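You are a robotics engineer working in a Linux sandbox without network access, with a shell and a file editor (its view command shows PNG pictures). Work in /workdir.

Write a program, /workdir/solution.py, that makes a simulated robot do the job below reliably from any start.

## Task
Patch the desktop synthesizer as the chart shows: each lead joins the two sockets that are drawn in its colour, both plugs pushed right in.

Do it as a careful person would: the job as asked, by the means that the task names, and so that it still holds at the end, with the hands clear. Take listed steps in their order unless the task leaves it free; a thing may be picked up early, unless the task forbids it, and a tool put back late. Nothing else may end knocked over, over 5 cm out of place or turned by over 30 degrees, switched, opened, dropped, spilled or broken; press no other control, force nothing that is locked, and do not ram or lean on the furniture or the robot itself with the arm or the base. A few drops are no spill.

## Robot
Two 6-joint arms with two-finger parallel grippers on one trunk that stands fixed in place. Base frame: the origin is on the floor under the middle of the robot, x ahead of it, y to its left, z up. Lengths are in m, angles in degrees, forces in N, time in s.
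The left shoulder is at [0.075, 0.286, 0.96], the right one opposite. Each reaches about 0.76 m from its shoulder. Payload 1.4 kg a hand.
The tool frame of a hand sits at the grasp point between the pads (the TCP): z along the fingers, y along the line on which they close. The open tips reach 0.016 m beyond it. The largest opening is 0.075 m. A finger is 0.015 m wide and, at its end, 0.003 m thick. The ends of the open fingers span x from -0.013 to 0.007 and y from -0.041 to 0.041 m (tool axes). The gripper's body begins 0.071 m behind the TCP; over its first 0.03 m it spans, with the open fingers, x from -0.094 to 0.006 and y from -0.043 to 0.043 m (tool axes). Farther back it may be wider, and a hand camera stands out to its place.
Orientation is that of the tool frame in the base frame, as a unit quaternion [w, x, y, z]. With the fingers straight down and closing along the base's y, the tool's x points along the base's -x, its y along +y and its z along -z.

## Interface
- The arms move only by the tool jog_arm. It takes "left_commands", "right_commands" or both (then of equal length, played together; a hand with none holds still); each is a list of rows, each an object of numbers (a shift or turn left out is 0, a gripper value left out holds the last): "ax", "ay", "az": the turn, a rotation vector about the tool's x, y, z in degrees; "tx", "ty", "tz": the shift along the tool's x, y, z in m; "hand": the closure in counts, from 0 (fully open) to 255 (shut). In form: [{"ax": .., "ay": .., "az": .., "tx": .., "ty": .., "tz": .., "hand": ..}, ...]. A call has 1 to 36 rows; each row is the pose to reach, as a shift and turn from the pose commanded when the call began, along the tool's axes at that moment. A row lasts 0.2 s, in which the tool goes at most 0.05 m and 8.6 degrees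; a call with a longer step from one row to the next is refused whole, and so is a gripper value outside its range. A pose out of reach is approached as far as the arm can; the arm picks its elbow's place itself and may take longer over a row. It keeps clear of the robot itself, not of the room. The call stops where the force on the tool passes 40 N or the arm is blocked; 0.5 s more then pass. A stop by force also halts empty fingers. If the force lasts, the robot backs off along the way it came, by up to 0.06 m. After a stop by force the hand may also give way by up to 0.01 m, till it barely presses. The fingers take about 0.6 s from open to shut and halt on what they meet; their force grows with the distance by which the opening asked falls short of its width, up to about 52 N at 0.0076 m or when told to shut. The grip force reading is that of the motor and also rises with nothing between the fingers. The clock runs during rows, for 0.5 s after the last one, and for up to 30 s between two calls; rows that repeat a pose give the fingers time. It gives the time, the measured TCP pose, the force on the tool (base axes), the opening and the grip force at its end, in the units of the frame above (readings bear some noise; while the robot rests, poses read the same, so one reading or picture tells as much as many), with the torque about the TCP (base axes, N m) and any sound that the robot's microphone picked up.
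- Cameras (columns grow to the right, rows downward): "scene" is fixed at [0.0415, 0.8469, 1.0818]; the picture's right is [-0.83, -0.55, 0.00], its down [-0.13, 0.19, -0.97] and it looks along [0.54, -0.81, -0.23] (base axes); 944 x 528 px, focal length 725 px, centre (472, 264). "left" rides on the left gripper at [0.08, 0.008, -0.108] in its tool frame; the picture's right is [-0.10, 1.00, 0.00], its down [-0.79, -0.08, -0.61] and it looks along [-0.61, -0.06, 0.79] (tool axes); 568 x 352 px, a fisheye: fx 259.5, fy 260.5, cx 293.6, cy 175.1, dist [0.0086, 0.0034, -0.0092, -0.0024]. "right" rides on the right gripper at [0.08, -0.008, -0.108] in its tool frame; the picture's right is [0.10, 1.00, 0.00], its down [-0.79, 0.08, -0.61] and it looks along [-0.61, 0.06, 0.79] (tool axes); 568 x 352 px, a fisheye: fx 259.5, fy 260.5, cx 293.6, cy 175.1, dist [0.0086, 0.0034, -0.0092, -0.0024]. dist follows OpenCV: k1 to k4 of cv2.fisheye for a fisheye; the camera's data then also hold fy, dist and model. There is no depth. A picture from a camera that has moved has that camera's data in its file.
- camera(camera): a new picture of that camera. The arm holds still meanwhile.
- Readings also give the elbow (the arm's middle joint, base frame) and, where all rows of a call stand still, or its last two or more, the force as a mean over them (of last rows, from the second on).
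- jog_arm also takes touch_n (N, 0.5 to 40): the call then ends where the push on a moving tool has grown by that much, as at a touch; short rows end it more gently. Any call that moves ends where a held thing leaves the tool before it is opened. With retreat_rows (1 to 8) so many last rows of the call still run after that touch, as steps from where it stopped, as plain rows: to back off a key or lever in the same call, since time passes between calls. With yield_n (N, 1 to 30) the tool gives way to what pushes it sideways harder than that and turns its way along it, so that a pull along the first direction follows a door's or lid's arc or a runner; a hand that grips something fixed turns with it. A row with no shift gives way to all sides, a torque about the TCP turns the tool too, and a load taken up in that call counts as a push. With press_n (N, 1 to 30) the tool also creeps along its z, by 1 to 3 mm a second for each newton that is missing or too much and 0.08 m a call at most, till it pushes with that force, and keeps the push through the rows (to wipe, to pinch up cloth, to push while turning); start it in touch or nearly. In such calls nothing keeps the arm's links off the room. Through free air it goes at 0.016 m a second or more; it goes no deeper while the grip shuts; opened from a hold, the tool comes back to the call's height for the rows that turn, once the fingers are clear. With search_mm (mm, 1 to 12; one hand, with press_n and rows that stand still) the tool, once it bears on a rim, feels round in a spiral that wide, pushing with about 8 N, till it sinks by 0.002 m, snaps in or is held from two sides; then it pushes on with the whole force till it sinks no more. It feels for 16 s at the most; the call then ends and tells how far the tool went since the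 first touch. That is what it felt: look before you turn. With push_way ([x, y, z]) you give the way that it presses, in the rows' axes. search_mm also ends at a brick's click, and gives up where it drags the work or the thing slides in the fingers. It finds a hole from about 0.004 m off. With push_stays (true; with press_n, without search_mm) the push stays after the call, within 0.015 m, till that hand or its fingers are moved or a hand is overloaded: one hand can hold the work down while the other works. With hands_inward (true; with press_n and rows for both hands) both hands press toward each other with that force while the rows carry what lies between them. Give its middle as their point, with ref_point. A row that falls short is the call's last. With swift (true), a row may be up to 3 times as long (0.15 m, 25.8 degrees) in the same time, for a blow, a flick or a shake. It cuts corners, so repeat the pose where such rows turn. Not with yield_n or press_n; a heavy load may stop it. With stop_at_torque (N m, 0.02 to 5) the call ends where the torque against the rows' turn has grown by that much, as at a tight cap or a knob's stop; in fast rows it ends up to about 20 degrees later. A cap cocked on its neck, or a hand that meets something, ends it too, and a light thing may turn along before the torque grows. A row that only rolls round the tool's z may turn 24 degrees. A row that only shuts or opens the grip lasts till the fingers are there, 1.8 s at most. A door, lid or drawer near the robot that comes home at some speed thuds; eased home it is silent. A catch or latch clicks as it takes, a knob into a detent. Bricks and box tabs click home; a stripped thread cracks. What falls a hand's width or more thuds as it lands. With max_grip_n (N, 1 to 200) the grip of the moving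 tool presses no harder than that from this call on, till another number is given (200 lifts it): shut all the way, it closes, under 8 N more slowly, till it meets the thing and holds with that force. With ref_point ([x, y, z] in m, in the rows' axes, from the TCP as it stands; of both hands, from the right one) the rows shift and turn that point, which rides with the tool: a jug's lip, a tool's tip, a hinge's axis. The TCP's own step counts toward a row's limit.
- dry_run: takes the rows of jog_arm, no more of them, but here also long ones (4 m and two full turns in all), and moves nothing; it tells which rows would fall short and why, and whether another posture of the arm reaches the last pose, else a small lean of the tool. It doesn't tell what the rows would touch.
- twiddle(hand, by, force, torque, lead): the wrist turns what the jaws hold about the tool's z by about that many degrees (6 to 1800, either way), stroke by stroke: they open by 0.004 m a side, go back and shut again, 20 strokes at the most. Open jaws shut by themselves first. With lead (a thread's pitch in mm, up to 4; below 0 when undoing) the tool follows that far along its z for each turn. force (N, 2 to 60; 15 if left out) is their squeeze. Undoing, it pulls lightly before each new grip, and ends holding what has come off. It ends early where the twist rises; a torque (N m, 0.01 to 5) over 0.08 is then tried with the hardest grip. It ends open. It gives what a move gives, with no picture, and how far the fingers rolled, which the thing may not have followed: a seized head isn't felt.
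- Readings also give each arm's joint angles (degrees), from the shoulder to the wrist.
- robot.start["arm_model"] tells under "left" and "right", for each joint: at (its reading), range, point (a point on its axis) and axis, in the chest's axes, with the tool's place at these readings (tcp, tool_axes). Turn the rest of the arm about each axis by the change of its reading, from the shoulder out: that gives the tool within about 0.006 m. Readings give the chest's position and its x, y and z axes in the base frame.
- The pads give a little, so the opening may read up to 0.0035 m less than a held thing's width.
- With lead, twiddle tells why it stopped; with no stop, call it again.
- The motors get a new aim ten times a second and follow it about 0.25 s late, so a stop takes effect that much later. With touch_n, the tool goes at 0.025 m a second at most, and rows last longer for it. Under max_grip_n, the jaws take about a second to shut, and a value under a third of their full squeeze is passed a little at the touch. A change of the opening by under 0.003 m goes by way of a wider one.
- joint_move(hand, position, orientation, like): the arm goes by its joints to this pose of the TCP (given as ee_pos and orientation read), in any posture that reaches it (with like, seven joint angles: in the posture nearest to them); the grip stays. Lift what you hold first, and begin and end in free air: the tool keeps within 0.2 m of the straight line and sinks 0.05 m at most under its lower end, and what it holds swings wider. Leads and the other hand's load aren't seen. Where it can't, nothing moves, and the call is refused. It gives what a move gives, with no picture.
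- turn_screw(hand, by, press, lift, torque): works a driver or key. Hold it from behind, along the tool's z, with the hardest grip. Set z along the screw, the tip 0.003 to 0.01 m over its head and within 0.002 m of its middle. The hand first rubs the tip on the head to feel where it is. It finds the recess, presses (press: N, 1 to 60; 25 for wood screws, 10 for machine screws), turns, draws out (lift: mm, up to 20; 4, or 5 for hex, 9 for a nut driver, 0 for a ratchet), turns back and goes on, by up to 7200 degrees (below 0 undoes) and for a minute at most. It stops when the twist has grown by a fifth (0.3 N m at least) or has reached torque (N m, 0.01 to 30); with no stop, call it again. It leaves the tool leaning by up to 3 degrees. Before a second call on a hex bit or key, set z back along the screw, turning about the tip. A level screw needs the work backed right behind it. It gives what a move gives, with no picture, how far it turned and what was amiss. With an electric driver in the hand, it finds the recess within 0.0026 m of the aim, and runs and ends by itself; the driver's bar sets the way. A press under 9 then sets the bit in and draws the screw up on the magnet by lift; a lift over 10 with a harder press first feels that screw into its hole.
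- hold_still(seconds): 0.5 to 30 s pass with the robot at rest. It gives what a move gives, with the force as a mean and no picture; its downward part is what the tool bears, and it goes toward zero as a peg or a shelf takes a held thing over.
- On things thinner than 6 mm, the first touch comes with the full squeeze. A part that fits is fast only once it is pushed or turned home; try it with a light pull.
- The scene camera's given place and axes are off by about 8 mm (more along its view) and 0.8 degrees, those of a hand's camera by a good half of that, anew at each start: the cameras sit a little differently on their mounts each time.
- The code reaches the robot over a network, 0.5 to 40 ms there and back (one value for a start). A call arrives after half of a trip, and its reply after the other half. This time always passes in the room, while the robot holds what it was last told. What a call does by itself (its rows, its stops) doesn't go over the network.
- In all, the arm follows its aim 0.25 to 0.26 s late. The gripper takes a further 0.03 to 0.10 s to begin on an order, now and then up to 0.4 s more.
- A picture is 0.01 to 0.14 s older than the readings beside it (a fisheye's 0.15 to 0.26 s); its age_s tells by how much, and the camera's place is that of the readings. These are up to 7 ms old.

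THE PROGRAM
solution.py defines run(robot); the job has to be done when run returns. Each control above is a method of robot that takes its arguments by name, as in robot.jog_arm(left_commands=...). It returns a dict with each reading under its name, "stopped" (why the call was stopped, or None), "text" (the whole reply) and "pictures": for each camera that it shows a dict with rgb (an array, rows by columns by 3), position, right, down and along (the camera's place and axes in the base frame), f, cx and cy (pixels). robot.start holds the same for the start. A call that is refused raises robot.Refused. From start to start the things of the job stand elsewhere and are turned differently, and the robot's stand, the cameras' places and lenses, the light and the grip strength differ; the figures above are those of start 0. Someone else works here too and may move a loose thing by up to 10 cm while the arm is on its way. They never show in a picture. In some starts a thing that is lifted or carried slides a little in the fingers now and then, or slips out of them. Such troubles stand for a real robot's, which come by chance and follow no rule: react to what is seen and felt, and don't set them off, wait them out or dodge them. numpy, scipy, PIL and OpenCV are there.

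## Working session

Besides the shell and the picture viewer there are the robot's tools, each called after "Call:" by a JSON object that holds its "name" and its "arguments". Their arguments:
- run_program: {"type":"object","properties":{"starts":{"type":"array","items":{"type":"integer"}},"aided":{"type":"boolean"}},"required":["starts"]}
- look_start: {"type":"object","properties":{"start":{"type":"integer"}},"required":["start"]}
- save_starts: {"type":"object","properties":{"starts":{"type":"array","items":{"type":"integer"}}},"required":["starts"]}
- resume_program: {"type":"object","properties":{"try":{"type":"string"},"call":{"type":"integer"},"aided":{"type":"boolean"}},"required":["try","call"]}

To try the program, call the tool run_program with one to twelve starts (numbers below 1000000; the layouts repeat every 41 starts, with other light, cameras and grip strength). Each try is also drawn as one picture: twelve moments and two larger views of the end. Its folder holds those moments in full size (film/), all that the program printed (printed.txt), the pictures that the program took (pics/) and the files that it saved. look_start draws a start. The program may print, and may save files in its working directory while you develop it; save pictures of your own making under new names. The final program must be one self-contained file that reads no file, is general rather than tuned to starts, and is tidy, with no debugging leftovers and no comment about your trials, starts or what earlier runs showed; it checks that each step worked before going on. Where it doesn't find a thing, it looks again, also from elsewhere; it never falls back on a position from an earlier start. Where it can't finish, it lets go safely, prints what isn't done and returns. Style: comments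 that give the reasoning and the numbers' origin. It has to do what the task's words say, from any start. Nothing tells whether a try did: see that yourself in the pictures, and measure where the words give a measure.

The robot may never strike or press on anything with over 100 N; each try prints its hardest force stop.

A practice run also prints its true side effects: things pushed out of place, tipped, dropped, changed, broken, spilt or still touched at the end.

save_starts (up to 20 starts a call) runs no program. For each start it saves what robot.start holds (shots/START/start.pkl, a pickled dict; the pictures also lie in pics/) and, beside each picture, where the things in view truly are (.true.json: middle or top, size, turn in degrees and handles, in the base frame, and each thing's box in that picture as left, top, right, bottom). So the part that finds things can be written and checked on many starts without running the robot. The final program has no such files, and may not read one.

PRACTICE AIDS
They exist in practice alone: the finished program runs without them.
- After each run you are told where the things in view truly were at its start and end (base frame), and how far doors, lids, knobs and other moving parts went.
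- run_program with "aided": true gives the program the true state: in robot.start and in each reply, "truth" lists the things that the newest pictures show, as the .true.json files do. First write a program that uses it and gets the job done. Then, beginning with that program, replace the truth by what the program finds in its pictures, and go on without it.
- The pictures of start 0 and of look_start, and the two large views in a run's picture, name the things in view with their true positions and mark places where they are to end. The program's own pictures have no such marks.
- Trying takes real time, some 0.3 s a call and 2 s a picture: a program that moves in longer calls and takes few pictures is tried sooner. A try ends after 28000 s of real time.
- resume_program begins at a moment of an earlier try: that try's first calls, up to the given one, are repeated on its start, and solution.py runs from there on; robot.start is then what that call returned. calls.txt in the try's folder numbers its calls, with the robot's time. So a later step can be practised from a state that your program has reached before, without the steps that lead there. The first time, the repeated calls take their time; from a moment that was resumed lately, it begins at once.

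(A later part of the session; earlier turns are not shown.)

```bash
cd /workdir; cat src/b_panel.py src/c_arm.py
```

```text
# ---------------------------------------------------------------- the synthesizer's panel
# Panel frame: origin in the middle of its face, x to the player's right, y to the back.
# The figures are the instrument's own, measured on rectified pictures of it.

CASE = np.array([0.168, 0.085])      # half length and half depth, wooden cheeks included
CASE_HEIGHT = 0.040
FACE_X = 0.159                       # where the cream face meets the cheeks
BAND_X, BAND_Y = 0.1532, (-0.0178, 0.0347)    # the dark stripe behind the outputs
SOCKETS = np.array([[(i - 3.5) * 0.037, y, 0.0005] for y in (0.007, -0.049) for i in range(8)])


def panel_edges():
    """Points on the panel's printed edges, each with its normal toward the bright side."""
    lines = [((-0.145, BAND_Y[0]), (0.145, BAND_Y[0]), (0, -1), 30),
             ((-0.145, BAND_Y[1]), (0.145, BAND_Y[1]), (0, 1), 30),
             ((-0.150, -CASE[1]), (0.150, -CASE[1]), (0, 1), 20)]
    for s in (-1, 1):
        lines += [((s * BAND_X, -0.012), (s * BAND_X, 0.030), (s, 0), 6),
                  ((s * FACE_X, -0.078), (s * FACE_X, 0.075), (-s, 0), 12)]
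    points = np.vstack([np.linspace((*a, 0), (*b, 0), n) for a, b, _, n in lines])
    normals = np.vstack([np.tile((*normal, 0.0), (n, 1)) for _, _, normal, n in lines])
    return points, normals


EDGE_POINTS, EDGE_NORMALS = panel_edges()


class Panel:
    """Where the synthesizer stands."""

    def __init__(self, centre, yaw):
        self.centre, self.yaw, self.R = np.array(centre, float), yaw, turn(UP * yaw)
        self.table = self.centre[2] - CASE_HEIGHT

    def world(self, local):
        return self.centre + np.asarray(local) @ self.R.T

    def local(self, world):
        return (world - self.centre) @ self.R

    def gap(self, world):
        """Level distance of points from the case; negative above it."""
        d = np.abs(self.local(world)[..., :2]) - CASE
        return np.linalg.norm(np.maximum(d, 0), axis=-1) + np.minimum(d.max(-1), 0)

    def hides(self, points, eye, margin=0.0):
        """Whether the case stands between points on the table and an eye above them."""
        return self.gap(meet_level(points, eye, self.centre[2])) < margin


def search_panel(view, near, reach, yaws, count):
    """Coarse search: the view, laid flat at the panel's height, is correlated with the
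    pattern of cream face, dark stripe and dark surround. Returns the best few places."""
    cell, size = 0.004, 0.2
    grid = ground_grid(near, reach + size, cell)
    seen = sample(cv2.GaussianBlur(view.log, (0, 0), 1.2), view.pixel(grid))
    seen = np.where(np.isnan(seen), np.nanmedian(view.log), seen).astype(np.float32)
    scores = []
    for yaw in yaws:
        x, y, _ = np.moveaxis(ground_grid(np.zeros(3), size, cell) @ turn(UP * yaw), -1, 0)
        face = (abs(x) < FACE_X) & (abs(y) < CASE[1])
        band = (abs(x) < BAND_X) & (y > BAND_Y[0]) & (y < BAND_Y[1])
        knobs = (x > -0.065) & (x < 0.14) & (y > 0.055)
        used = (abs(x) < CASE[0] + 0.002) & (y < CASE[1]) & (y > -CASE[1] - 0.008) & ~knobs
        score = cv2.matchTemplate(seen, (face & ~band).astype(np.float32), cv2.TM_CCOEFF_NORMED,
                                  mask=used.astype(np.float32))
        scores.append(np.where(np.abs(np.nan_to_num(score, nan=9)) <= 1, score, -1))
    scores, half, found = np.array(scores), round(size / cell), []
    for _ in range(count):
        i, r, c = np.unravel_index(scores.argmax(), scores.shape)
        found.append(Panel(grid[r + half, c + half], yaws[i]))
        scores[:, max(r - 8, 0):r + 9, max(c - 8, 0):c + 9] = -1
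    return found


def find_edges(view, pixel, reach, visible):
    """The strongest dark-to-bright step within `reach` px of each visible edge point."""
    at = pixel(EDGE_POINTS)
    along = unit(pixel(EDGE_POINTS + np.cross(EDGE_NORMALS, UP) * 1e-3) - at)
    normal = along[:, ::-1] * [1, -1]
    normal *= np.sign(((pixel(EDGE_POINTS + EDGE_NORMALS * 1e-3) - at) * normal).sum(1))[:, None]
    steps = np.arange(-reach - 3, reach + 3.1, 0.5)
    strips = (at[:, None, None] + normal[:, None, None] * steps[:, None]
              + along[:, None, None] * np.arange(-2, 3)[:, None, None])
    profile = sample(view.grey, strips).mean(1)
    steps = steps[3:-3]
    place, _ = peaks((profile[:, 6:] - profile[:, :-6]) * (1 - 0.3 * (steps / (reach + 3)) ** 2))
    ratio = (profile[:, 6:] / profile[:, :-6])[np.arange(len(at)), np.round(place).astype(int)]
    found = np.flatnonzero((np.nan_to_num(ratio) > 1.35) & visible)
    return found, (at + normal * (steps[0] + place / 2)[:, None])[found], normal[found]


def find_holes(view, pixel, reach):
    """Open sockets: a 4 mm spot that is darker than its nut nearly all the way round."""
    ring = np.array([heading(a) for a in np.arange(12) * np.pi / 6])
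    steps = np.arange(-reach, reach + 0.1, 0.5)
    shifts = np.stack(np.meshgrid(steps, steps), -1)[:, :, None]
    found, places = [], []
    for k, hole in enumerate(SOCKETS):
        inner = sample(view.log, shifts + pixel(hole + np.vstack([ring[::2] * 0.0012, 0 * UP]))).mean(-1)
        outer = sample(view.log, shifts + pixel(hole + ring * 0.0035))
        score = np.nan_to_num(outer.mean(-1) - inner)
        at = np.unravel_index(score.argmax(), score.shape)
        inside = 0 < min(at) and max(at) < len(steps) - 1
        if inside and score[at] > 0.15 and np.sort(outer[at])[1] - inner[at] > 0.08:
            found.append(k)
            place = peaks(np.array([score[at[0]], score[:, at[1]]]))[0]
            places.append(pixel(hole) + place / 2 - reach)
    return np.array(found, int), np.reshape(places, (-1, 2))


def track_panel(view, panel, prior_cov, reaches, x=np.zeros(6)):
    """Fits the camera's pose to the panel's edges and holes, from the correction x on (turn
    about the camera, shift; world axes). Returns the correction, its information, and the share
    of the visible panel that agrees with it; None for that share if too little is visible."""
    def projection(x):
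        R, C = turn(x[:3]) @ view.R, view.C + x[3:]
        return lambda local: view.pixel(panel.world(local), R, C)

    def residuals(x):
        pixel = projection(x)
        return np.r_[((pixel(EDGE_POINTS[edges]) - edge_at) * normals).sum(1),
                     (pixel(SOCKETS[holes]) - hole_at).ravel()]

    prior_info = np.linalg.inv(prior_cov)
    visible = view.shows(view.C + (panel.world(EDGE_POINTS) - view.C - x[3:]) @ turn(x[:3]))
    if visible.sum() < 18:
        return x, prior_info, None
    holes, hole_at = np.zeros(0, int), np.zeros((0, 2))
    for reach in reaches:
        edges, edge_at, normals = find_edges(view, projection(x), reach, visible)
        if reach <= 5:
            holes, hole_at = find_holes(view, projection(x), reach)
        x, info = robust_fit(residuals, x, prior_info, [max(0.6, reach / k) for k in (1.5, 2.5, 4, 6)])
    fits = np.abs(residuals(x)) < 0.8
    edges, holes = edges[fits[:len(edges)]], fits[len(edges):].reshape(-1, 2).all(1).sum()
    # The long edges also fit a panel that is shifted along them, so the ends count apart.
    groups = [EDGE_NORMALS[:, axis] != 0 for axis in (0, 1)]
    view.counts = [(int(g[edges].sum()), int((g & visible).sum())) for g in groups], int(holes)
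    return x, info, min((g[edges].sum() + holes + 1) / ((g & visible).sum() + 2) for g in groups)


def find_panel(view, near, reach, yaws, heights=(0.0,)):
    """The panel as this view alone places it, within `reach` of `near`; or None."""
    prior, best = np.diag([2 * DEG] * 2 + [3 * DEG] + [0.015] * 3) ** 2, (0.7, None)
    for height in heights:
        for panel in search_panel(view, near + UP * height, reach, yaws, 1 + int(reach / 0.07)):
            x, _, share = track_panel(view, panel, prior, (18, 9, 4, 2.5))
            if share is not None and share > best[0]:
                best = (share, Panel(view.C + (panel.centre - view.C - x[3:]) @ turn(x[:3]), panel.yaw - x[2]))
    return best[1]


# ---------------------------------------------------------------- an arm

OPEN = 0.075
FINGER_CORNER = np.array([[0.0065, -0.039, 0.015], [0.0065, 0.039, 0.015]])   # open tips, as seen
# A joint trails its command by about this much (friction over stiffness), shoulder to wrist.
PLAY = np.array([0.33, 0.58, 0.45, 0.36, 0.42, 0.42]) * DEG
STIFFNESS = np.array([80.0, 80, 80, 10, 10, 10])      # N m per radian of a joint's lag
# Calibration state: steady joint offsets, backlash, camera mount (turn, shift), base shift.
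OFFSETS, BACKLASH, MOUNT_TURN, MOUNT_SHIFT, BASE = (slice(*s) for s in
                                                    ((0, 6), (6, 12), (12, 15), (15, 18), (18, 21)))
BACKLASH_SIGMA = 0.25 * DEG
UNCALIBRATED = np.diag(np.r_[[2 * DEG] * 6, [BACKLASH_SIGMA] * 6, [0.5 * DEG] * 3, [0.004] * 3, [0.012] * 3] ** 2)


class Trouble(Exception):
    """A step did not work out; the caller looks again and tries anew."""


class Arm:
    """One arm with its hand camera.

    The readings come from the motors and are off by degrees, so every picture that shows the
    panel updates a Kalman filter of the joints' offsets and the camera's mount. All poses
    that this class takes and gives are true ones, in the frame in which the panel was found."""

    def __init__(self, robot, name):
        self.robot, self.name = robot, name
        start = robot.start
        model = start["arm_model"][name]
        chest, axes = np.array(start["chest position"]), frame(start["chest axes"])
        self.moving = [i for i, (low, high) in enumerate(model["range"]) if high > low]
        self.q0 = np.array(model["at"])[self.moving] * DEG
        self.limits = np.array(model["range"])[self.moving] * DEG
        self.points = np.array(model["point"])[self.moving] @ axes.T + chest
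        self.axes = unit(np.array(model["axis"])[self.moving] @ axes.T)
        self.p0, self.R0 = axes @ model["tcp"] + chest, axes @ frame(model["tool_axes"])
        self.x = np.zeros(21)
        self.cov = UNCALIBRATED.copy()
        self.q, self.white, self.heard = self.q0, None, ""
        self.take(start)
        self.aim = self.q.copy()          # the joint angles last commanded
        camera = View(start["pictures"][name])
        p, R = self.forward(self.q)[:2]
        self.mount = R.T @ camera.R, R.T @ (camera.C - p)

    # -- kinematics

    def forward(self, q):
        """TCP place and frame at joint angles q, with the joints' axes and points."""
        R, t, axes, points = np.eye(3), np.zeros(3), [], []
        for axis, point, angle in zip(self.axes, self.points, q - self.q0):
            axes.append(R @ axis)
            points.append(R @ point + t)
            R = R @ turn(axis * angle)
            t = points[-1] - R @ point
        return R @ self.p0 + t, R @ self.R0, np.array(axes), np.array(points)

    def inverse(self, p, R, q):
        for _ in range(30):
            p1, R1, axes, points = self.forward(q)
            error = np.r_[p - p1, turn_of(R @ R1.T)]
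            if np.abs(error).max() < 1e-5:
                return q
            J = np.vstack([np.cross(axes, p1 - points).T, axes.T])
            step = np.linalg.solve(J.T @ J + 1e-6 * np.eye(6), J.T @ error)
            q = q + step * min(1, 0.5 / np.abs(step).max())
        return None

    def pose(self, q=None):
        p, R = self.forward((self.q if q is None else q) + self.x[OFFSETS] + self.x[BACKLASH])[:2]
        return p + self.x[BASE], R

    def jacobian(self, point, q=None):
        """How a point of the hand (tool frame) shifts and turns with each joint."""
        p, R, axes, points = self.forward((self.q if q is None else q) + self.x[OFFSETS])
        return np.vstack([np.cross(axes, p + R @ point - points).T, axes.T])

    def joints_for(self, p, R, margin=3 * DEG, near=None):
        """The readings at which the hand truly has this pose, or None if out of reach."""
        if near is None:      # an elbow-up posture that faces the place
            swing = azimuth(p - self.points[0])
            roll = wrap(azimuth(R[:, 0] - R[:, 2] * R[2, 0]) - swing - np.pi)
            near = np.array([swing * self.axes[0, 2], 0.7, 1.4, 0.9, np.pi / 2,
                             np.clip(roll * np.sign(self.axes[5, 2]), -2, 2)])
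        offset = self.x[OFFSETS] + self.x[BACKLASH]
        q = self.inverse(p - self.x[BASE], R, near + offset)
        if q is None:
            return None
        q = q - offset
        # A nearly straight elbow swings widely for small moves, and its friction reads as force.
        inside = (q > self.limits[:, 0] + margin).all() and (q < self.limits[:, 1] - margin).all()
        return q if inside and q[2] > 18 * DEG + 3 * margin else None

    def reach(self, p, R):
        """The same for a pose close to the present one, which has to be in reach."""
        q = self.joints_for(p, R, 0, self.q)
        if q is None:
            raise Trouble("the %s arm cannot reach %s" % (self.name, np.round(p, 3)))
        return q

    # -- readings and calibration

    def take(self, reply, loaded=False):
        name = self.name
        angles = np.array(reply[name + "_joint angles"])[self.moving] * DEG
        q = self.inverse(np.array(reply[name + "_ee_pos"]), quat_frame(reply[name + "_orientation"]), angles)
        q = angles if q is None else q
        # What is known of a joint's backlash fades as the joint travels or its load changes.
        keep = np.ones(21)
        keep[BACKLASH] = np.exp(-np.abs(q - self.q) / (4 * DEG) - 0.3 * loaded)
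        self.x, self.cov = self.x * keep, self.cov * np.outer(keep, keep)
        self.cov += np.diag((1 - keep ** 2) * BACKLASH_SIGMA ** 2)
        self.q, self.opening = q, reply[name + "_opening"]
        self.force = np.array(reply[name + "_force"])

    def place_camera(self, view):
        """Sets the view's pose from the calibration; returns its Jacobian in the state."""
        p, R, axes, points = self.forward(self.q + self.x[OFFSETS] + self.x[BACKLASH])
        C = p + R @ (self.mount[1] + self.x[MOUNT_SHIFT])
        view.R, view.C = R @ turn(self.x[MOUNT_TURN]) @ self.mount[0], C + self.x[BASE]
        view.hand, view.opening = (p + self.x[BASE], R), self.opening
        H = np.zeros((6, 21))
        H[:, OFFSETS] = H[:, BACKLASH] = np.vstack([axes.T, np.cross(axes, C - points).T])
        H[:3, MOUNT_TURN], H[3:, MOUNT_SHIFT], H[3:, BASE] = R, R, np.eye(3)
        return H

    def register(self, view, panel, seen=None):
        """Calibrates on the panel, beginning where find_panel has `seen` it. Returns whether the
        view agrees with the panel's place, or None if it shows too little of it."""
        H = self.place_camera(view)
        cov = H @ self.cov @ H.T
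        if seen is None:
            x, info, share = track_panel(view, panel, cov, (9, 4, 2.5))
        else:
            x = np.r_[UP * wrap(panel.yaw - seen.yaw), panel.world(seen.local(view.C)) - view.C]
            x, info, share = track_panel(view, panel, cov, (18, 9, 4, 2.5), x)
        if share is None or share < (0.4 if seen is None else 0.6):      # cables hide some edges
            return None if share is None else False
        gain = self.cov @ H.T @ np.linalg.inv(cov)
        self.x = self.x + gain @ x
        self.cov = self.cov - gain @ (cov - np.linalg.inv(info)) @ gain.T
        self.place_camera(view)
        return True

    def doubt(self, lasting):
        """Widens the calibration's spread: of all of it, or of what holds near this posture only."""
        if lasting:
            self.cov += UNCALIBRATED / 4
        else:
            self.cov[BACKLASH, BACKLASH] += np.eye(6) * DEG ** 2

    def picture(self):
        reply = self.robot.camera(camera=self.name)
        self.heard += reply["text"]
        view = View(reply["pictures"][self.name])
        view.white = self.white
        self.place_camera(view)
        return view

    def register_fingers(self, views):
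        """Calibrates the mount on the open fingertips. They stay dark in every view while the
        background changes, so the brightest of the views shows them cleanly."""
        view, bright = views[0], np.max([v.grey for v in views], 0)

        def expected(x):
            R, C = turn(x[MOUNT_TURN]) @ self.mount[0], self.mount[1] + x[MOUNT_SHIFT]
            return view.pixel(FINGER_CORNER, R, C).ravel()

        seen = [finger_corner(bright, uv) for uv in expected(self.x).reshape(2, 2)]
        if any(s is None for s in seen):
            return False
        H = np.stack([(expected(self.x + 1e-5 * e) - expected(self.x)) / 1e-5 for e in np.eye(21)], 1)
        error, spread = np.ravel(seen) - expected(self.x), H @ self.cov @ H.T + 0.5 ** 2 * np.eye(4)
        if error @ np.linalg.solve(spread, error) > 40:
            return False
        gain = self.cov @ H.T @ np.linalg.inv(spread)
        self.x, self.cov = self.x + gain @ error, self.cov - gain @ H @ self.cov
        return True

    # -- motion

    def commands(self, path, opening=None):
        """Joint readings as rows: shifts and turns from the pose last commanded."""
        p0, R0 = self.forward(self.aim)[:2]
        rows, turned = [], np.zeros(3)
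        for q in path:
            p, R = self.forward(q)[:2]
            before, turned = turned, turn_of(R0.T @ R)
            if np.linalg.norm(turned - before) > np.pi:      # it goes on past half a turn
                turned = turned - 2 * np.pi * unit(turned)
            values = np.r_[(p - p0) @ R0, turned / DEG].tolist()
            rows.append(dict(zip(("tx", "ty", "tz", "ax", "ay", "az"), values)))
            if opening is not None:
                rows[-1]["hand"] = int(round(255 * (1 - opening / OPEN)))
        return {self.name + "_commands": rows}

    def play(self, path, opening=None, pressing=False, **options):
        """Commands a list of joint readings as rows; long steps are split to fit a row. An arm
        that is `pressing` may be stopped as blocked, which only ends the press."""
        rows, last = [], self.aim
        for q in path:
            (p0, R0), (p1, R1) = self.forward(last)[:2], self.forward(q)[:2]
            n = int(max(np.linalg.norm(p1 - p0) / 0.036, np.linalg.norm(turn_of(R0.T @ R1)) / (6.5 * DEG),
                        np.abs(q - last).max() / (8 * DEG))) + 1
            rows += list(np.linspace(last, q, n + 1)[1:])
            last = q
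        while rows:
            # In a long call, the rows' turns would grow faster than the hand's.
            count = 1 + sum(np.abs(q - self.aim).max() < 110 * DEG for q in rows[:35])
            part, rows = [self.aim] + rows[:count], rows[count:]
            try:
                reply = self.robot.jog_arm(**self.commands(part[1:], opening), **options)
            except self.robot.Refused as why:
                raise Trouble("a move of the %s arm was refused: %s" % (self.name, why)) from None
            self.take(reply, pressing)
            self.heard += reply["text"]
            self.aim, missed = part[-1], 0.0
            short = re.search(r"out of reach.*?row (\d+).*?short by ([\d.]+) m", reply["text"])
            if short:      # the call has ended on the way to that row
                a, b = part[int(short[1]) - 1], part[int(short[1])]
                step = np.linalg.norm(self.forward(b)[0] - self.forward(a)[0])
                self.aim = b + (a - b) * min(float(short[2]) / (step + 1e-6), 1)
                missed = np.linalg.norm(self.forward(part[-1])[0] - self.forward(self.q)[0])
            if reply["stopped"]:
                self.aim = self.q.copy()
            if reply["stopped"] or missed > 0.02:
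                if pressing:
                    return
                raise Trouble("the %s arm was stopped: %s" % (self.name, reply["stopped"] or "out of reach"))

    def line(self, q, p, R, step):
        """Joint readings along the straight way from q to a pose. The hand turns as it would
        if the joints went evenly, which keeps the wrist within its range."""
        goal = self.joints_for(p, R, 1.2 * DEG)
        if goal is None:
            raise Trouble("the %s arm cannot reach %s" % (self.name, np.round(p, 3)))
        p0 = self.pose(q)[0]
        n = int(max(np.linalg.norm(p - p0) / step, np.abs(goal - q).max() / (7 * DEG))) + 1
        path = []
        for a in np.arange(1, n + 1) / n:
            even = q + a * (goal - q)
            straight = self.joints_for(p0 + a * (p - p0), self.pose(even)[1], 1.2 * DEG, even)
            path.append(even if straight is None else straight)
        return path

    def path(self, poses, step):
        """Joint commands straight through the poses (place, frame), `step` metres a row. Each
        joint's command leads it by its play, so that it comes to rest at the goal."""
        path = [self.q]
        for p, R in poses:
            path += self.line(path[-1], p, R, step)
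        return [q + PLAY * np.clip((q - before) / (0.15 * DEG), -1, 1) for before, q in zip(path, path[1:])]

    def allows(self, *poses, then=()):
        """Whether the way through these poses, and `then` these joint commands, are in reach and
        keep off the robot itself."""
        try:
            path = self.path(poses, 0.06)
            path = path[::-1][::len(path) // 30 + 1][::-1] + list(then)
            return "fall short" not in self.robot.dry_run(**self.commands(path))["text"]
        except (Trouble, self.robot.Refused):
            return False

    def move(self, *poses, opening=None, step=0.03, free=True):
        if not poses:
            return
        path = self.path(poses, step)
        self.play(path + path[-1:] * (2 if len(path) > 2 else 1), opening)
        if free:
            # The robot does not tell its command. What is missed in free air is partly chance
            # and partly an error in the command as it is reckoned here.
            missed = self.reach(*poses[-1]) - self.q
            self.aim = self.q + np.clip(self.aim - self.q - 0.35 * missed, -2.5 * PLAY, 2.5 * PLAY)

    def holds_plug(self):
        """A plug's body reads 10 mm wide in a firm grip; the cable or nothing read far less."""
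        return 0.008 < self.opening < 0.013

    def grip(self, opening, force=200):
        self.play([self.aim] * 2, opening, pressing=True, max_grip_n=force)


def finger_corner(grey, uv):
    """The top end of a dark finger within some 20 px of uv, or None."""
    zoom, x0, y0 = 6, int(uv[0]) - 24, int(uv[1]) - 22
    patch = cv2.resize(grey[y0:y0 + 48, x0:x0 + 48], None, fx=zoom, fy=zoom, interpolation=cv2.INTER_CUBIC)
    dark, bright = np.percentile(patch, 4), np.percentile(patch[:30 * zoom], 35)
    _, labels, stats, _ = cv2.connectedComponentsWithStats((patch < (dark + bright) / 2).astype(np.uint8))
    top, height = stats[:, cv2.CC_STAT_TOP], stats[:, cv2.CC_STAT_HEIGHT]
    fingers = 1 + np.flatnonzero(((top + height == len(patch)) & (top > 0) & (height > 6 * zoom))[1:])
    if bright < 1.6 * dark or len(fingers) != 1:
        return None
    columns = np.flatnonzero(labels[top[fingers[0]] + 3 * zoom] == fingers[0])
    if not 3 * zoom < len(columns) < 11 * zoom:
        return None
    return np.array([x0 + (columns.mean() + 0.5) / zoom - 0.5, y0 + top[fingers[0]] / zoom - 0.5])
```

```bash
cd /workdir; cat dev/log.py; cat dev/build.sh; cat dev/full.py; cat dev/q.sh; cat dev/brief.py; cat dev/lay.py; cat dev/ed.py
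```

```text
import base64, zlib
def freeze(o):
    if isinstance(o,TableMap): return ('OBJ','TableMap',{'label':o.label.astype(np.uint8),'z':float(o.points[0,0,2])})
    if isinstance(o,(Job,Arm,Panel,Plug,Pin)): return ('OBJ',type(o).__name__,{k:freeze(v) for k,v in o.__dict__.items() if k not in ('robot','arm') and not isinstance(v,View)})
    if isinstance(o,dict): return {k:freeze(v) for k,v in o.items()}
    if isinstance(o,list): return [freeze(v) for v in o]
    if isinstance(o,set): return ('SET',[a.name if isinstance(a,Arm) else a for a in o])
    return o
def thaw(o,robot):
    if isinstance(o,tuple) and o and isinstance(o[0],str) and o[0]=='OBJ':
        if o[1]=='TableMap':
            m=TableMap(Panel([0,0,o[2]['z']+CASE_HEIGHT],0)); m.label=o[2]['label'].astype(int); return m
        c=globals()[o[1]]; x=c.__new__(c); x.__dict__={k:thaw(v,robot) for k,v in o[2].items()}
        if c in (Job,Arm): x.robot=robot
        if c is Job:
            x.parked={getattr(x,n) for n in x.parked}
            for pin in x.__dict__.setdefault('pins',{}).values(): pin.arm=x.left
            x.__dict__.setdefault('landed',{c:[] for c in HUES})
        return x
    if isinstance(o,tuple) and o and isinstance(o[0],str) and o[0]=='SET': return set(o[1])
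    if isinstance(o,dict): return {k:thaw(v,robot) for k,v in o.items()}
    if isinstance(o,list): return [thaw(v,robot) for v in o]
    return o
LOG=[]; CK={}; INFO={}; STACK=[]
def cnt(v):
    if not hasattr(v,'counts'): return '-'
    (a,b),h=v.counts; return '%d/%d %d/%d h%d%s'%(*a,*b,h,'' if getattr(v,'on_panel',True) else ' OFF')
MOVES=[]
def instrument(robot,steps,scene=()):
    count={'left':0,'right':0}
    def near_truth(job,arm):
        if not robot.truth: return None
        sy=things(robot,'synth')
        if sy: INFO['TP']=Panel([*sy[0]['centre'][:2],.7815],sy[0]['yaw']*DEG)
        if 'TP' not in INFO: return None
        p,R=arm.pose(); best=None
        for t in things(robot,'patch plug'):
            c=job.panel.world(INFO['TP'].local(np.array(t['centre']))); d=(c-p)@R
            if best is None or np.linalg.norm(d)<np.linalg.norm(best[0]): best=(d,t,c)
        return best if best and np.linalg.norm(best[0])<.1 else None
    pic=Arm.picture
    def picture(arm):
        v=pic(arm); count[arm.name]+=1; v.tag=(arm.name,count[arm.name]); return v
    Arm.picture=picture
    play=Arm.play
    def play2(arm,path,opening=None,**o):
        q0,a0=arm.q.copy(),arm.aim.copy(); r=play(arm,path,opening,**o)
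        MOVES.append(dict(n=robot.n,arm=arm.name,q0=q0,a0=a0,path=np.array(path),q=arm.q.copy(),o=list(o),where=list(STACK),force=arm.force)); return r
    Arm.play=play2
    def show(x):
        if isinstance(x,Arm): return x.name
        if isinstance(x,float): return '%.2f'%x
        if isinstance(x,np.ndarray) and len(x)==5: return ''
        if isinstance(x,Plug): return '%s/%d'%(x.centre[:2].round(3),azimuth(x.axis)/DEG)
        return str(x.round(3) if isinstance(x,np.ndarray) else x)
    def logview(self,arm,r):
        INFO['job']=None; t=near_truth(self,arm); s=''; lean=np.arcsin(-arm.pose()[1][2,0])/DEG
        if t: s='%s %s tilt %d lean %.0f z %.0f'%(t[1]['name'][:3],(t[0]*1e3).round(1),t[1]['tilt'],lean,t[1]['centre'][2]*1e3)
        print('#%d      %s%d %s'%(robot.n,r.tag[0][0],r.tag[1],cnt(r)),s,'@'+STACK[-1][:3] if STACK else '')
        LOG.append(dict(tag=r.tag,n=robot.n,where=list(STACK),R=r.R,C=r.C,hand=r.hand,white=r.white,opening=arm.opening,panel=(self.panel.centre,self.panel.yaw),truth=robot.truth,near=t,lean=lean,seated=dict(getattr(self,'seated',{}))))
    wh=Pin.where
    def wh2(self):
        r=wh(self); logview(self,self.arm,self.view); return r
    Pin.where=wh2
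    def wrapm(name):
        f=getattr(Job,name)
        def g(self,*a,**k):
            if name!='look':
                print('#%d %s%s'%(robot.n,' '*len(STACK),name),*[show(x) for x in a if not isinstance(x,(tuple,list,View)) and not hasattr(x,'send') and np.ndim(x)<2])
                CK.setdefault(robot.n,zlib.compress(pickle.dumps((freeze(self),freeze(INFO)))))
            STACK.append(name)
            try: r=f(self,*a,**k)
            except Trouble as e: print('#%d !! %s: %s'%(robot.n,name,e)); raise
            finally: STACK.pop()
            if name=='look': logview(self,a[0],r)
            if name in scene: robot.camera(camera='scene')
            return r
        setattr(Job,name,g)
    for n in ('look',)+tuple(steps): wrapm(n)
    fh=find_held_plug
    def fh2(*a):
        r=fh(*a); print('      held',(r[0][:3]*1e3).round(1),(r[0][3:]/DEG).round(1),'score %.2f'%r[1]); return r
    globals()['find_held_plug']=fh2
def restore(robot):
    j,i=pickle.loads(zlib.decompress(base64.b64decode(STATE))); INFO.update(thaw(i,robot)); robot.n=STATE_N
    return thaw(j,robot)
def save():
    pickle.dump(LOG,open('log.pkl','wb')); pickle.dump(CK,open('ck.pkl','wb')); pickle.dump(MOVES,open('moves.pkl','wb'))
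STEPS=('pick','lay','lay_loose','tip_up','insert','overview','plug_in','put_down','unplug','inspect','grip_standing')
#!/bin/bash
# build.sh [experiment.py]: src parts (+ development harness) -> solution.py
cd /workdir
if [ -z "$1" ]; then cat src/[a-z]_*.py > solution.py; else cat src/[a-z]_*.py dev/harness.py dev/log.py "$@" > solution.py; fi
python3 -c "import ast;ast.parse(open('solution.py').read())"
def experiment(robot):
    instrument(robot,STEPS,('insert',))
    real_run(robot)
#!/bin/bash
# q.sh RUN [first [count]]: one line for each step
for d in /workdir/runs/$1*; do echo "== $(basename $d)"; python3 /workdir/dev/brief.py $d | tail -n +${2:-1} | head -n ${3:-90} | cut -c1-${W:-330}; done
import sys,re
out=[]; last=lz=''
def add(t):
    if not out: out.append('')
    out[-1]+=' '+t
sq=lambda t: re.sub(r'\s+',' ',t).replace('[ ','[').replace(' ]',']').strip()
rnd=lambda t: re.sub(r'-?\d+\.\d*',lambda m:'%d'%round(float(m.group())),t)
for l in open(sys.argv[1]+'/printed.txt'):
    l=l.rstrip(); t=sq(l)
    if not t or re.match(r'(red|yellow|green|blue|purple) \[|chart',t) or re.search(r'dry |heard: snap|hover|reached|^tilt|stops so far',t): continue
    m=re.match(r'#\d+ ([lr]\d+) ',t)
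    if m:
        mm=re.search(r'(\[.*\]) tilt (\d+) lean (-?\d+)',t); last=m.group(1)+(rnd(mm.group(1))+'t%s/%s'%mm.group(2,3) if mm else '')
        mz=re.search(r'tilt (\d+) lean -?\d+ z (\d+)',t); lz='%st%s'%(mz.group(2),mz.group(1)) if mz else '?' 
        if 'OFF' in t: add('OFF:'+m.group(1))
        continue
    if re.match(r'#\d+ plug_in',t): out.append(t.replace('plug_in ',''))
    elif '!! plug_in' in t: continue
    elif '!!' in t: add('{'+last+'} '+t[:90]); out.append('  ')
    elif re.match(r'#\d+ (lay_loose|lay|overview|put_down|pick|tip_up|insert|unplug|inspect|grip_standing)',t):
        w=t.split()+['']*4; add({'lay_loose':'ST','unplug':'UNPLUG','grip_standing':'STANDING','inspect':'INSPECT','lay':'lay','overview':'ov','put_down':'DOWN','pick':'pick'+w[2][:1],'tip_up':'{'+last+'} tip','insert':w[0]+'ins'+w[3]+('@'+w[4] if w[4]!='0.00' else '')}[w[1]]+(w[4]+w[5] if w[1]=='pick' else ''))
    elif t.startswith('held'):
        m=re.match(r'held (\[.*?\]) \[(\S+) .*score (\S+)',t); add('{%s} h%s%s s%s'%(last,rnd(m.group(1)),rnd(m.group(2)),m.group(3)[1:]))
    elif t.startswith('touch'): add('T'+re.search(r' (\S+)\] tip',t).group(1))
    elif t.startswith('landed'): add('L'+rnd(t[7:]))
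    elif t.startswith('pushed'): w=t.split(); add('P%s/%s%s%s'%(w[1],w[2],'+' if w[3]=='True' else '-',rnd(w[-1][:-1])))
    elif t.startswith('pulled'): w=t.split(); add('pull%s,%s,%s(%s)'%(*w[1:4],lz))
    elif t.startswith('draw'): w=t.split(); add('D%s:%s'%(w[1],rnd(w[2])))
    elif t.startswith('depth'): add('d'+re.search(r' (\S+)\]',t).group(1)+'f'+rnd(t.split()[-1])+'('+lz+')')
    elif t.startswith('|#'): add('<'+re.sub(r'stopped in row \d+ \((left|right) hand\): |; the commanded.*|approached as far as the arm can','',t[1:])[:70]+'>')
    else: out.append('  '+t[:150])
print('\n'.join(o for o in out if o.strip()))
import pickle,json,glob,sys,numpy as np
src=''.join(open(f).read() for f in sorted(glob.glob('/workdir/src/[a-z]_*.py'))); exec(src)
np.set_printoptions(precision=2,suppress=True,linewidth=200)
class Fake:
    def __init__(s,n): s.start=pickle.load(open('/workdir/shots/%d/start.pkl'%n,'rb'))
def truth(n):
    out={}
    for f in glob.glob('/workdir/shots/%d/pics/*.true.json'%n):
        d=json.load(open(f)); d=d['things'] if isinstance(d,dict) else d
        for t in d: out[(t['name'],tuple(t['centre']))]=t
    return list(out.values())
def true_panel(n):
    sy=[t for t in truth(n) if 'synth' in t['name']][0]; return Panel([*sy['centre'][:2],.7815],sy['yaw']*DEG)
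def all_panels():
    import os
    f='/workdir/tmp/panels.pkl'
    if not os.path.exists(f):
        out=[]
        for n in range(41):
            try: P=true_panel(n)
            except IndexError:
                P=find_panel(View(Fake(n).start['pictures']['scene']),np.array([0.58,0.2,0.78]),0.35,np.arange(-150,-29,5)*DEG)
            out.append((P.centre[:2],P.yaw))
        pickle.dump(out,open(f,'wb'))
    return [Panel([*c,.7815],y) for c,y in pickle.load(open(f,'rb'))]
def edit(p,*pairs):
    p='/workdir/'+p; s=open(p).read()
    for a,b in pairs:
        if isinstance(a,tuple):
            i=s.index(a[0]); j=s.index(a[1],i) if a[1] else len(s); s=s[:i]+b+s[j:]
        else:
            assert a in s,(p,a); s=s.replace(a,b)
    open(p,'w').write(s)
```

```bash
cd /workdir; cat src/e_pin.py; cat dev/harness.py
```

```text
# ---------------------------------------------------------------- a plug on its way into a socket

FINGERTIP = np.array([0.007, 0.0, 0.016])      # its corner on the camera's side, tool frame
PUSH = 20.0                                    # N; a plug that stands upright snaps in at less


def note(*words):
    print(*words)


class Pin:
    """The held plug's pin over socket k. Its tip's place is reckoned from the socket's mouth, in
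    the panel's axes.

    Seen from the tip, the arm yields 5 to 9 mm for each newton. So a force is made by adding to
    the command what that force bends the joints; the hand then keeps its attitude."""

    def __init__(self, arm, panel, k, held):
        self.arm, self.panel, self.k = arm, panel, k
        self.tip, self.axis, self.angles = held_tip(held), held_axis(held), held[3:]
        self.J = np.kron(np.eye(2), panel.R.T) @ arm.jacobian(self.tip)
        # The way from which each joint comes. Those of shoulder and wrist that swing the tip
        # sideways come from opposite sides, so that the run-up stays near the socket.
        self.way = np.where(self.shift(-UP) < 0, -1, 1)
        self.way[4] = -self.way[0] * np.sign(self.J[:3, 0] @ self.J[:3, 4])
        p, R = arm.pose()
        # The command that puts the tip on the socket's mouth.
        self.over = arm.reach(p - panel.R @ self.place(), R) + self.way * PLAY

    def shift(self, by, turned=(0, 0, 0)):
        return np.linalg.solve(self.J, np.r_[by, turned])

    def press(self, force, wobble=0.0, rows=2):
        """Additions to a command that press down with this force, circled by a sideways one."""
        circle = [heading(i * np.pi / 4) * min(1, i / 3, (rows - 1 - i) / 3) for i in range(rows)]
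        return (wobble * np.array(circle) - UP * force) @ self.J[:3] / STIFFNESS

    def place(self):
        p, R = self.arm.pose()
        return self.panel.local(p + R @ self.tip) - SOCKETS[self.k]

    def held(self):
        return np.r_[self.tip - TIP * self.axis, self.angles]

    def is_in(self):
        return self.place()[2] < -0.0025

    def may_be_in(self):
        """Whether the hand is still here, and the plug either in the socket or out of the fingers."""
        return np.linalg.norm(self.place()) < 0.04 and (self.is_in() or not self.arm.holds_plug())

    def where(self):
        self.view = self.arm.picture()
        self.view.on_panel = self.arm.register(self.view, self.panel)
        if not self.arm.holds_plug():
            raise Trouble("the plug has left the fingers")
        return self.place()

    def hover(self, place, gain):
        """Brings the tip to a place just over the panel. The joints stick and slip by several
        millimetres, but after the same run-up they stop within 1 mm of the same place."""
        goal, lift, back = self.over + self.shift(place), self.shift(UP * 0.014), self.way * PLAY
        self.arm.play([self.arm.q + 1.5 * lift] * 2 + [goal + a * lift - b * back for a, b in (
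            (1, 0), (1, 4), (1, 4), (1, 2), (1, 0), (0.66, 0), (0.33, 0), (0, 0), (0, 0))])
        at = self.where()
        self.over = self.over + gain * self.shift(place - at)
        return at

    def land(self, height, wobble):
        start, down = self.arm.aim, self.shift(-UP * max(height, 0))
        forces = [self.press(0, 0, 1), self.press(2, 0, 1), self.press(4), self.press(5, wobble, 20 if wobble else 1)]
        self.arm.play([start + down / 2, *(start + down + np.vstack(forces))], pressing=True)
        return self.where()

    def measure(self):
        """The camera tells the way to the tip better than how far off it is; a touch on the flat
        between the rows of sockets tells that."""
        at = self.land(self.hover(np.array([0, 0.014 if self.k > 7 else -0.014, 0.008]), 1)[2], 0)
        if abs(at[2]) > 0.008:
            raise Trouble("the pin does not meet the panel where it should")
        p, R = self.arm.pose()
        sight = p + R @ self.tip - self.view.C
        sight = sight * at[2] / sight[2]
        self.tip, self.over = self.tip - sight @ R, self.over + self.shift(sight @ self.panel.R)
        note("      touch", (at * 1e3).round(1), "tip", (self.tip * 1e3).round(1))

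    def find_hole(self):
        """Sets the tip down where the hole most likely is, until it drops in. With a wobble, the
        socket's funnel takes it from 2.4 mm off; each miss rules that much out."""
        places = ground_grid(np.zeros(3), 0.012, 0.0005)
        chance = (1 + ((places[..., :2] / [0.002, 0.003]) ** 2).sum(-1)) ** -2
        for _ in range(12):
            goal = places.reshape(-1, 3)[cv2.GaussianBlur(chance, (0, 0), 3).argmax()]
            at = self.hover(goal + UP * 0.0035, 0.6)
            note("      hover", (at * 1e3).round(1), "goal", (goal * 1e3).round(1))
            if np.linalg.norm(flat(at - goal)) < 0.0022:
                at = self.land(at[2], 2)
                note("      landed", (at * 1e3).round(1))
                if self.is_in():
                    return
                chance *= np.where(np.linalg.norm(flat(places - at), axis=-1) < 0.0024, 0.1, 1)
        raise Trouble("the pin does not find socket %d" % self.k)

    def regrip(self, higher):
        """Lets the plug stand free in the socket for a moment, and takes it so much farther up."""
        arm = self.arm
        p, R = arm.pose()
        arm.play([arm.q] * 2, pressing=True)
        arm.grip(0.017)
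        if higher:
            arm.move((p + UP * higher, R), free=False)
        arm.grip(0, 30)
        self.tip = (p + R @ self.tip - arm.pose()[0]) @ arm.pose()[1]

    def push(self, force, attitude):
        """Turns the hand about the tip to this attitude and pushes; returns the tip's height."""
        arm = self.arm
        turned = turn_of(attitude @ arm.pose()[1].T) @ self.panel.R
        forces = np.vstack([self.press(7), self.press(10), self.press(13, 1, 8), self.press((13 + force) / 2),
                            self.press(force, 1.5, 12)])
        arm.play(arm.q + self.shift(-UP * max(PIN + self.place()[2], 0), turned) + forces, pressing=True)
        self.pushed = arm.force
        # Under load the links bend more than the readings tell, so it is eased for the look.
        arm.play([arm.q + self.press(2)[0]] * 3, pressing=True)
        return self.where()[2]

    def push_home(self):
        """The pin drops in by half its length; the rest takes a push. A firm grip would cock the
        plug in the socket, so the hand begins with one that lets it turn upright.

        A cable that is caught under the plug's rim lifts it again by 2 mm once it is let go. So
        the plug is home only if it has snapped in, was let go, and then could be pushed no
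        farther. Repeated and leaning pushes squeeze such a cable out. Returns whether it holds."""
        arm, upright, let_go = self.arm, self.arm.pose()[1], np.inf
        arm.grip(0, 14)
        for i, lean in enumerate((0, 0, 0, 7, 0, 0, -7, 0, 0)):
            height = self.push(PUSH if i else 15, upright @ turn([0, -lean * DEG, 0]))
            snapped = arm.heard.rfind("snap") > arm.heard.rfind("pop")
            fingers = height + (arm.pose()[1] @ (FINGERTIP - self.tip))[2]
            note("      pushed", i, lean, snapped, self.pushed)
            note("      depth", (self.place() * 1e3).round(1), "fingers %.1f" % (fingers * 1e3))
            if let_go - 0.001 < height < 0.0012 - PIN and lean == 0:
                break
            let_go = height if snapped and lean == 0 else np.inf
            if let_go < 0 or fingers < 0.003:
                self.regrip(0.009 * (fingers < 0.003))
            else:
                arm.grip(0, 30)
        return snapped

    def draw_out(self):
        """Pulls harder by small steps, for the soft arm leaps up as the plug comes free."""
        arm, rest, low = self.arm, self.arm.q.copy(), self.place()[2]
        arm.grip(0)
        for force in range(6, 31, 3):
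            if self.place()[2] > max(low + 0.004, -0.004):
                break
            arm.play(rest + self.press(-force, 0.7, 8), pressing=True)
            note("      draw", force, "%.1f" % (self.place()[2] * 1e3))
        else:
            raise Trouble("the plug does not come out of socket %d" % self.k)
        arm.play([arm.q + self.shift(UP * 0.015)] * 3)


# ======== development harness
real_run = run
import pickle, traceback, time, copyreg
np.set_printoptions(precision=3, suppress=True, linewidth=200)
class Spy:
    Refused = Exception
    def __init__(s, robot):
        s._r = robot; s.start = robot.start; s.n = 0; s.truth = robot.start.get('truth'); s.Refused = robot.Refused; s.pics = 2; s.last = {}
    def __getattr__(s, k):
        if k.startswith('_'): raise AttributeError(k)
        def f(**kw):
            r = getattr(s._r, k)(**kw)
            if k=='dry_run':
                s.n += 1
                if 'every row is in reach' not in r['text']: print('   |#%d dry'%s.n, r['text'][:150].replace('\n',' '))
                return r
            s.n += 1; s.last.update(r)
            if r.get('truth'): s.truth = r['truth']
            for l in r['text'].split('\n'):
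                if not l.startswith(('t:', 'left_', 'right_', 'chest', 'taken', 'stops so far', 'left joints', 'right joints')): print('   |#%d' % s.n, l[:300])
            return r
        return f
    def __reduce__(s): return (dict, ())
def things(spy, name):
    T = spy.truth; T = T['things'] if isinstance(T, dict) else T
    return [t for t in T if name in t['name']]
def run(robot):
    spy = Spy(robot)
    try: experiment(spy)
    except Exception: print('\n'.join(l for l in traceback.format_exc().split('\n') if l.strip(' ~^'))[-500:])
    save()
    print('calls', spy.n); print(' ' * 2500)
```

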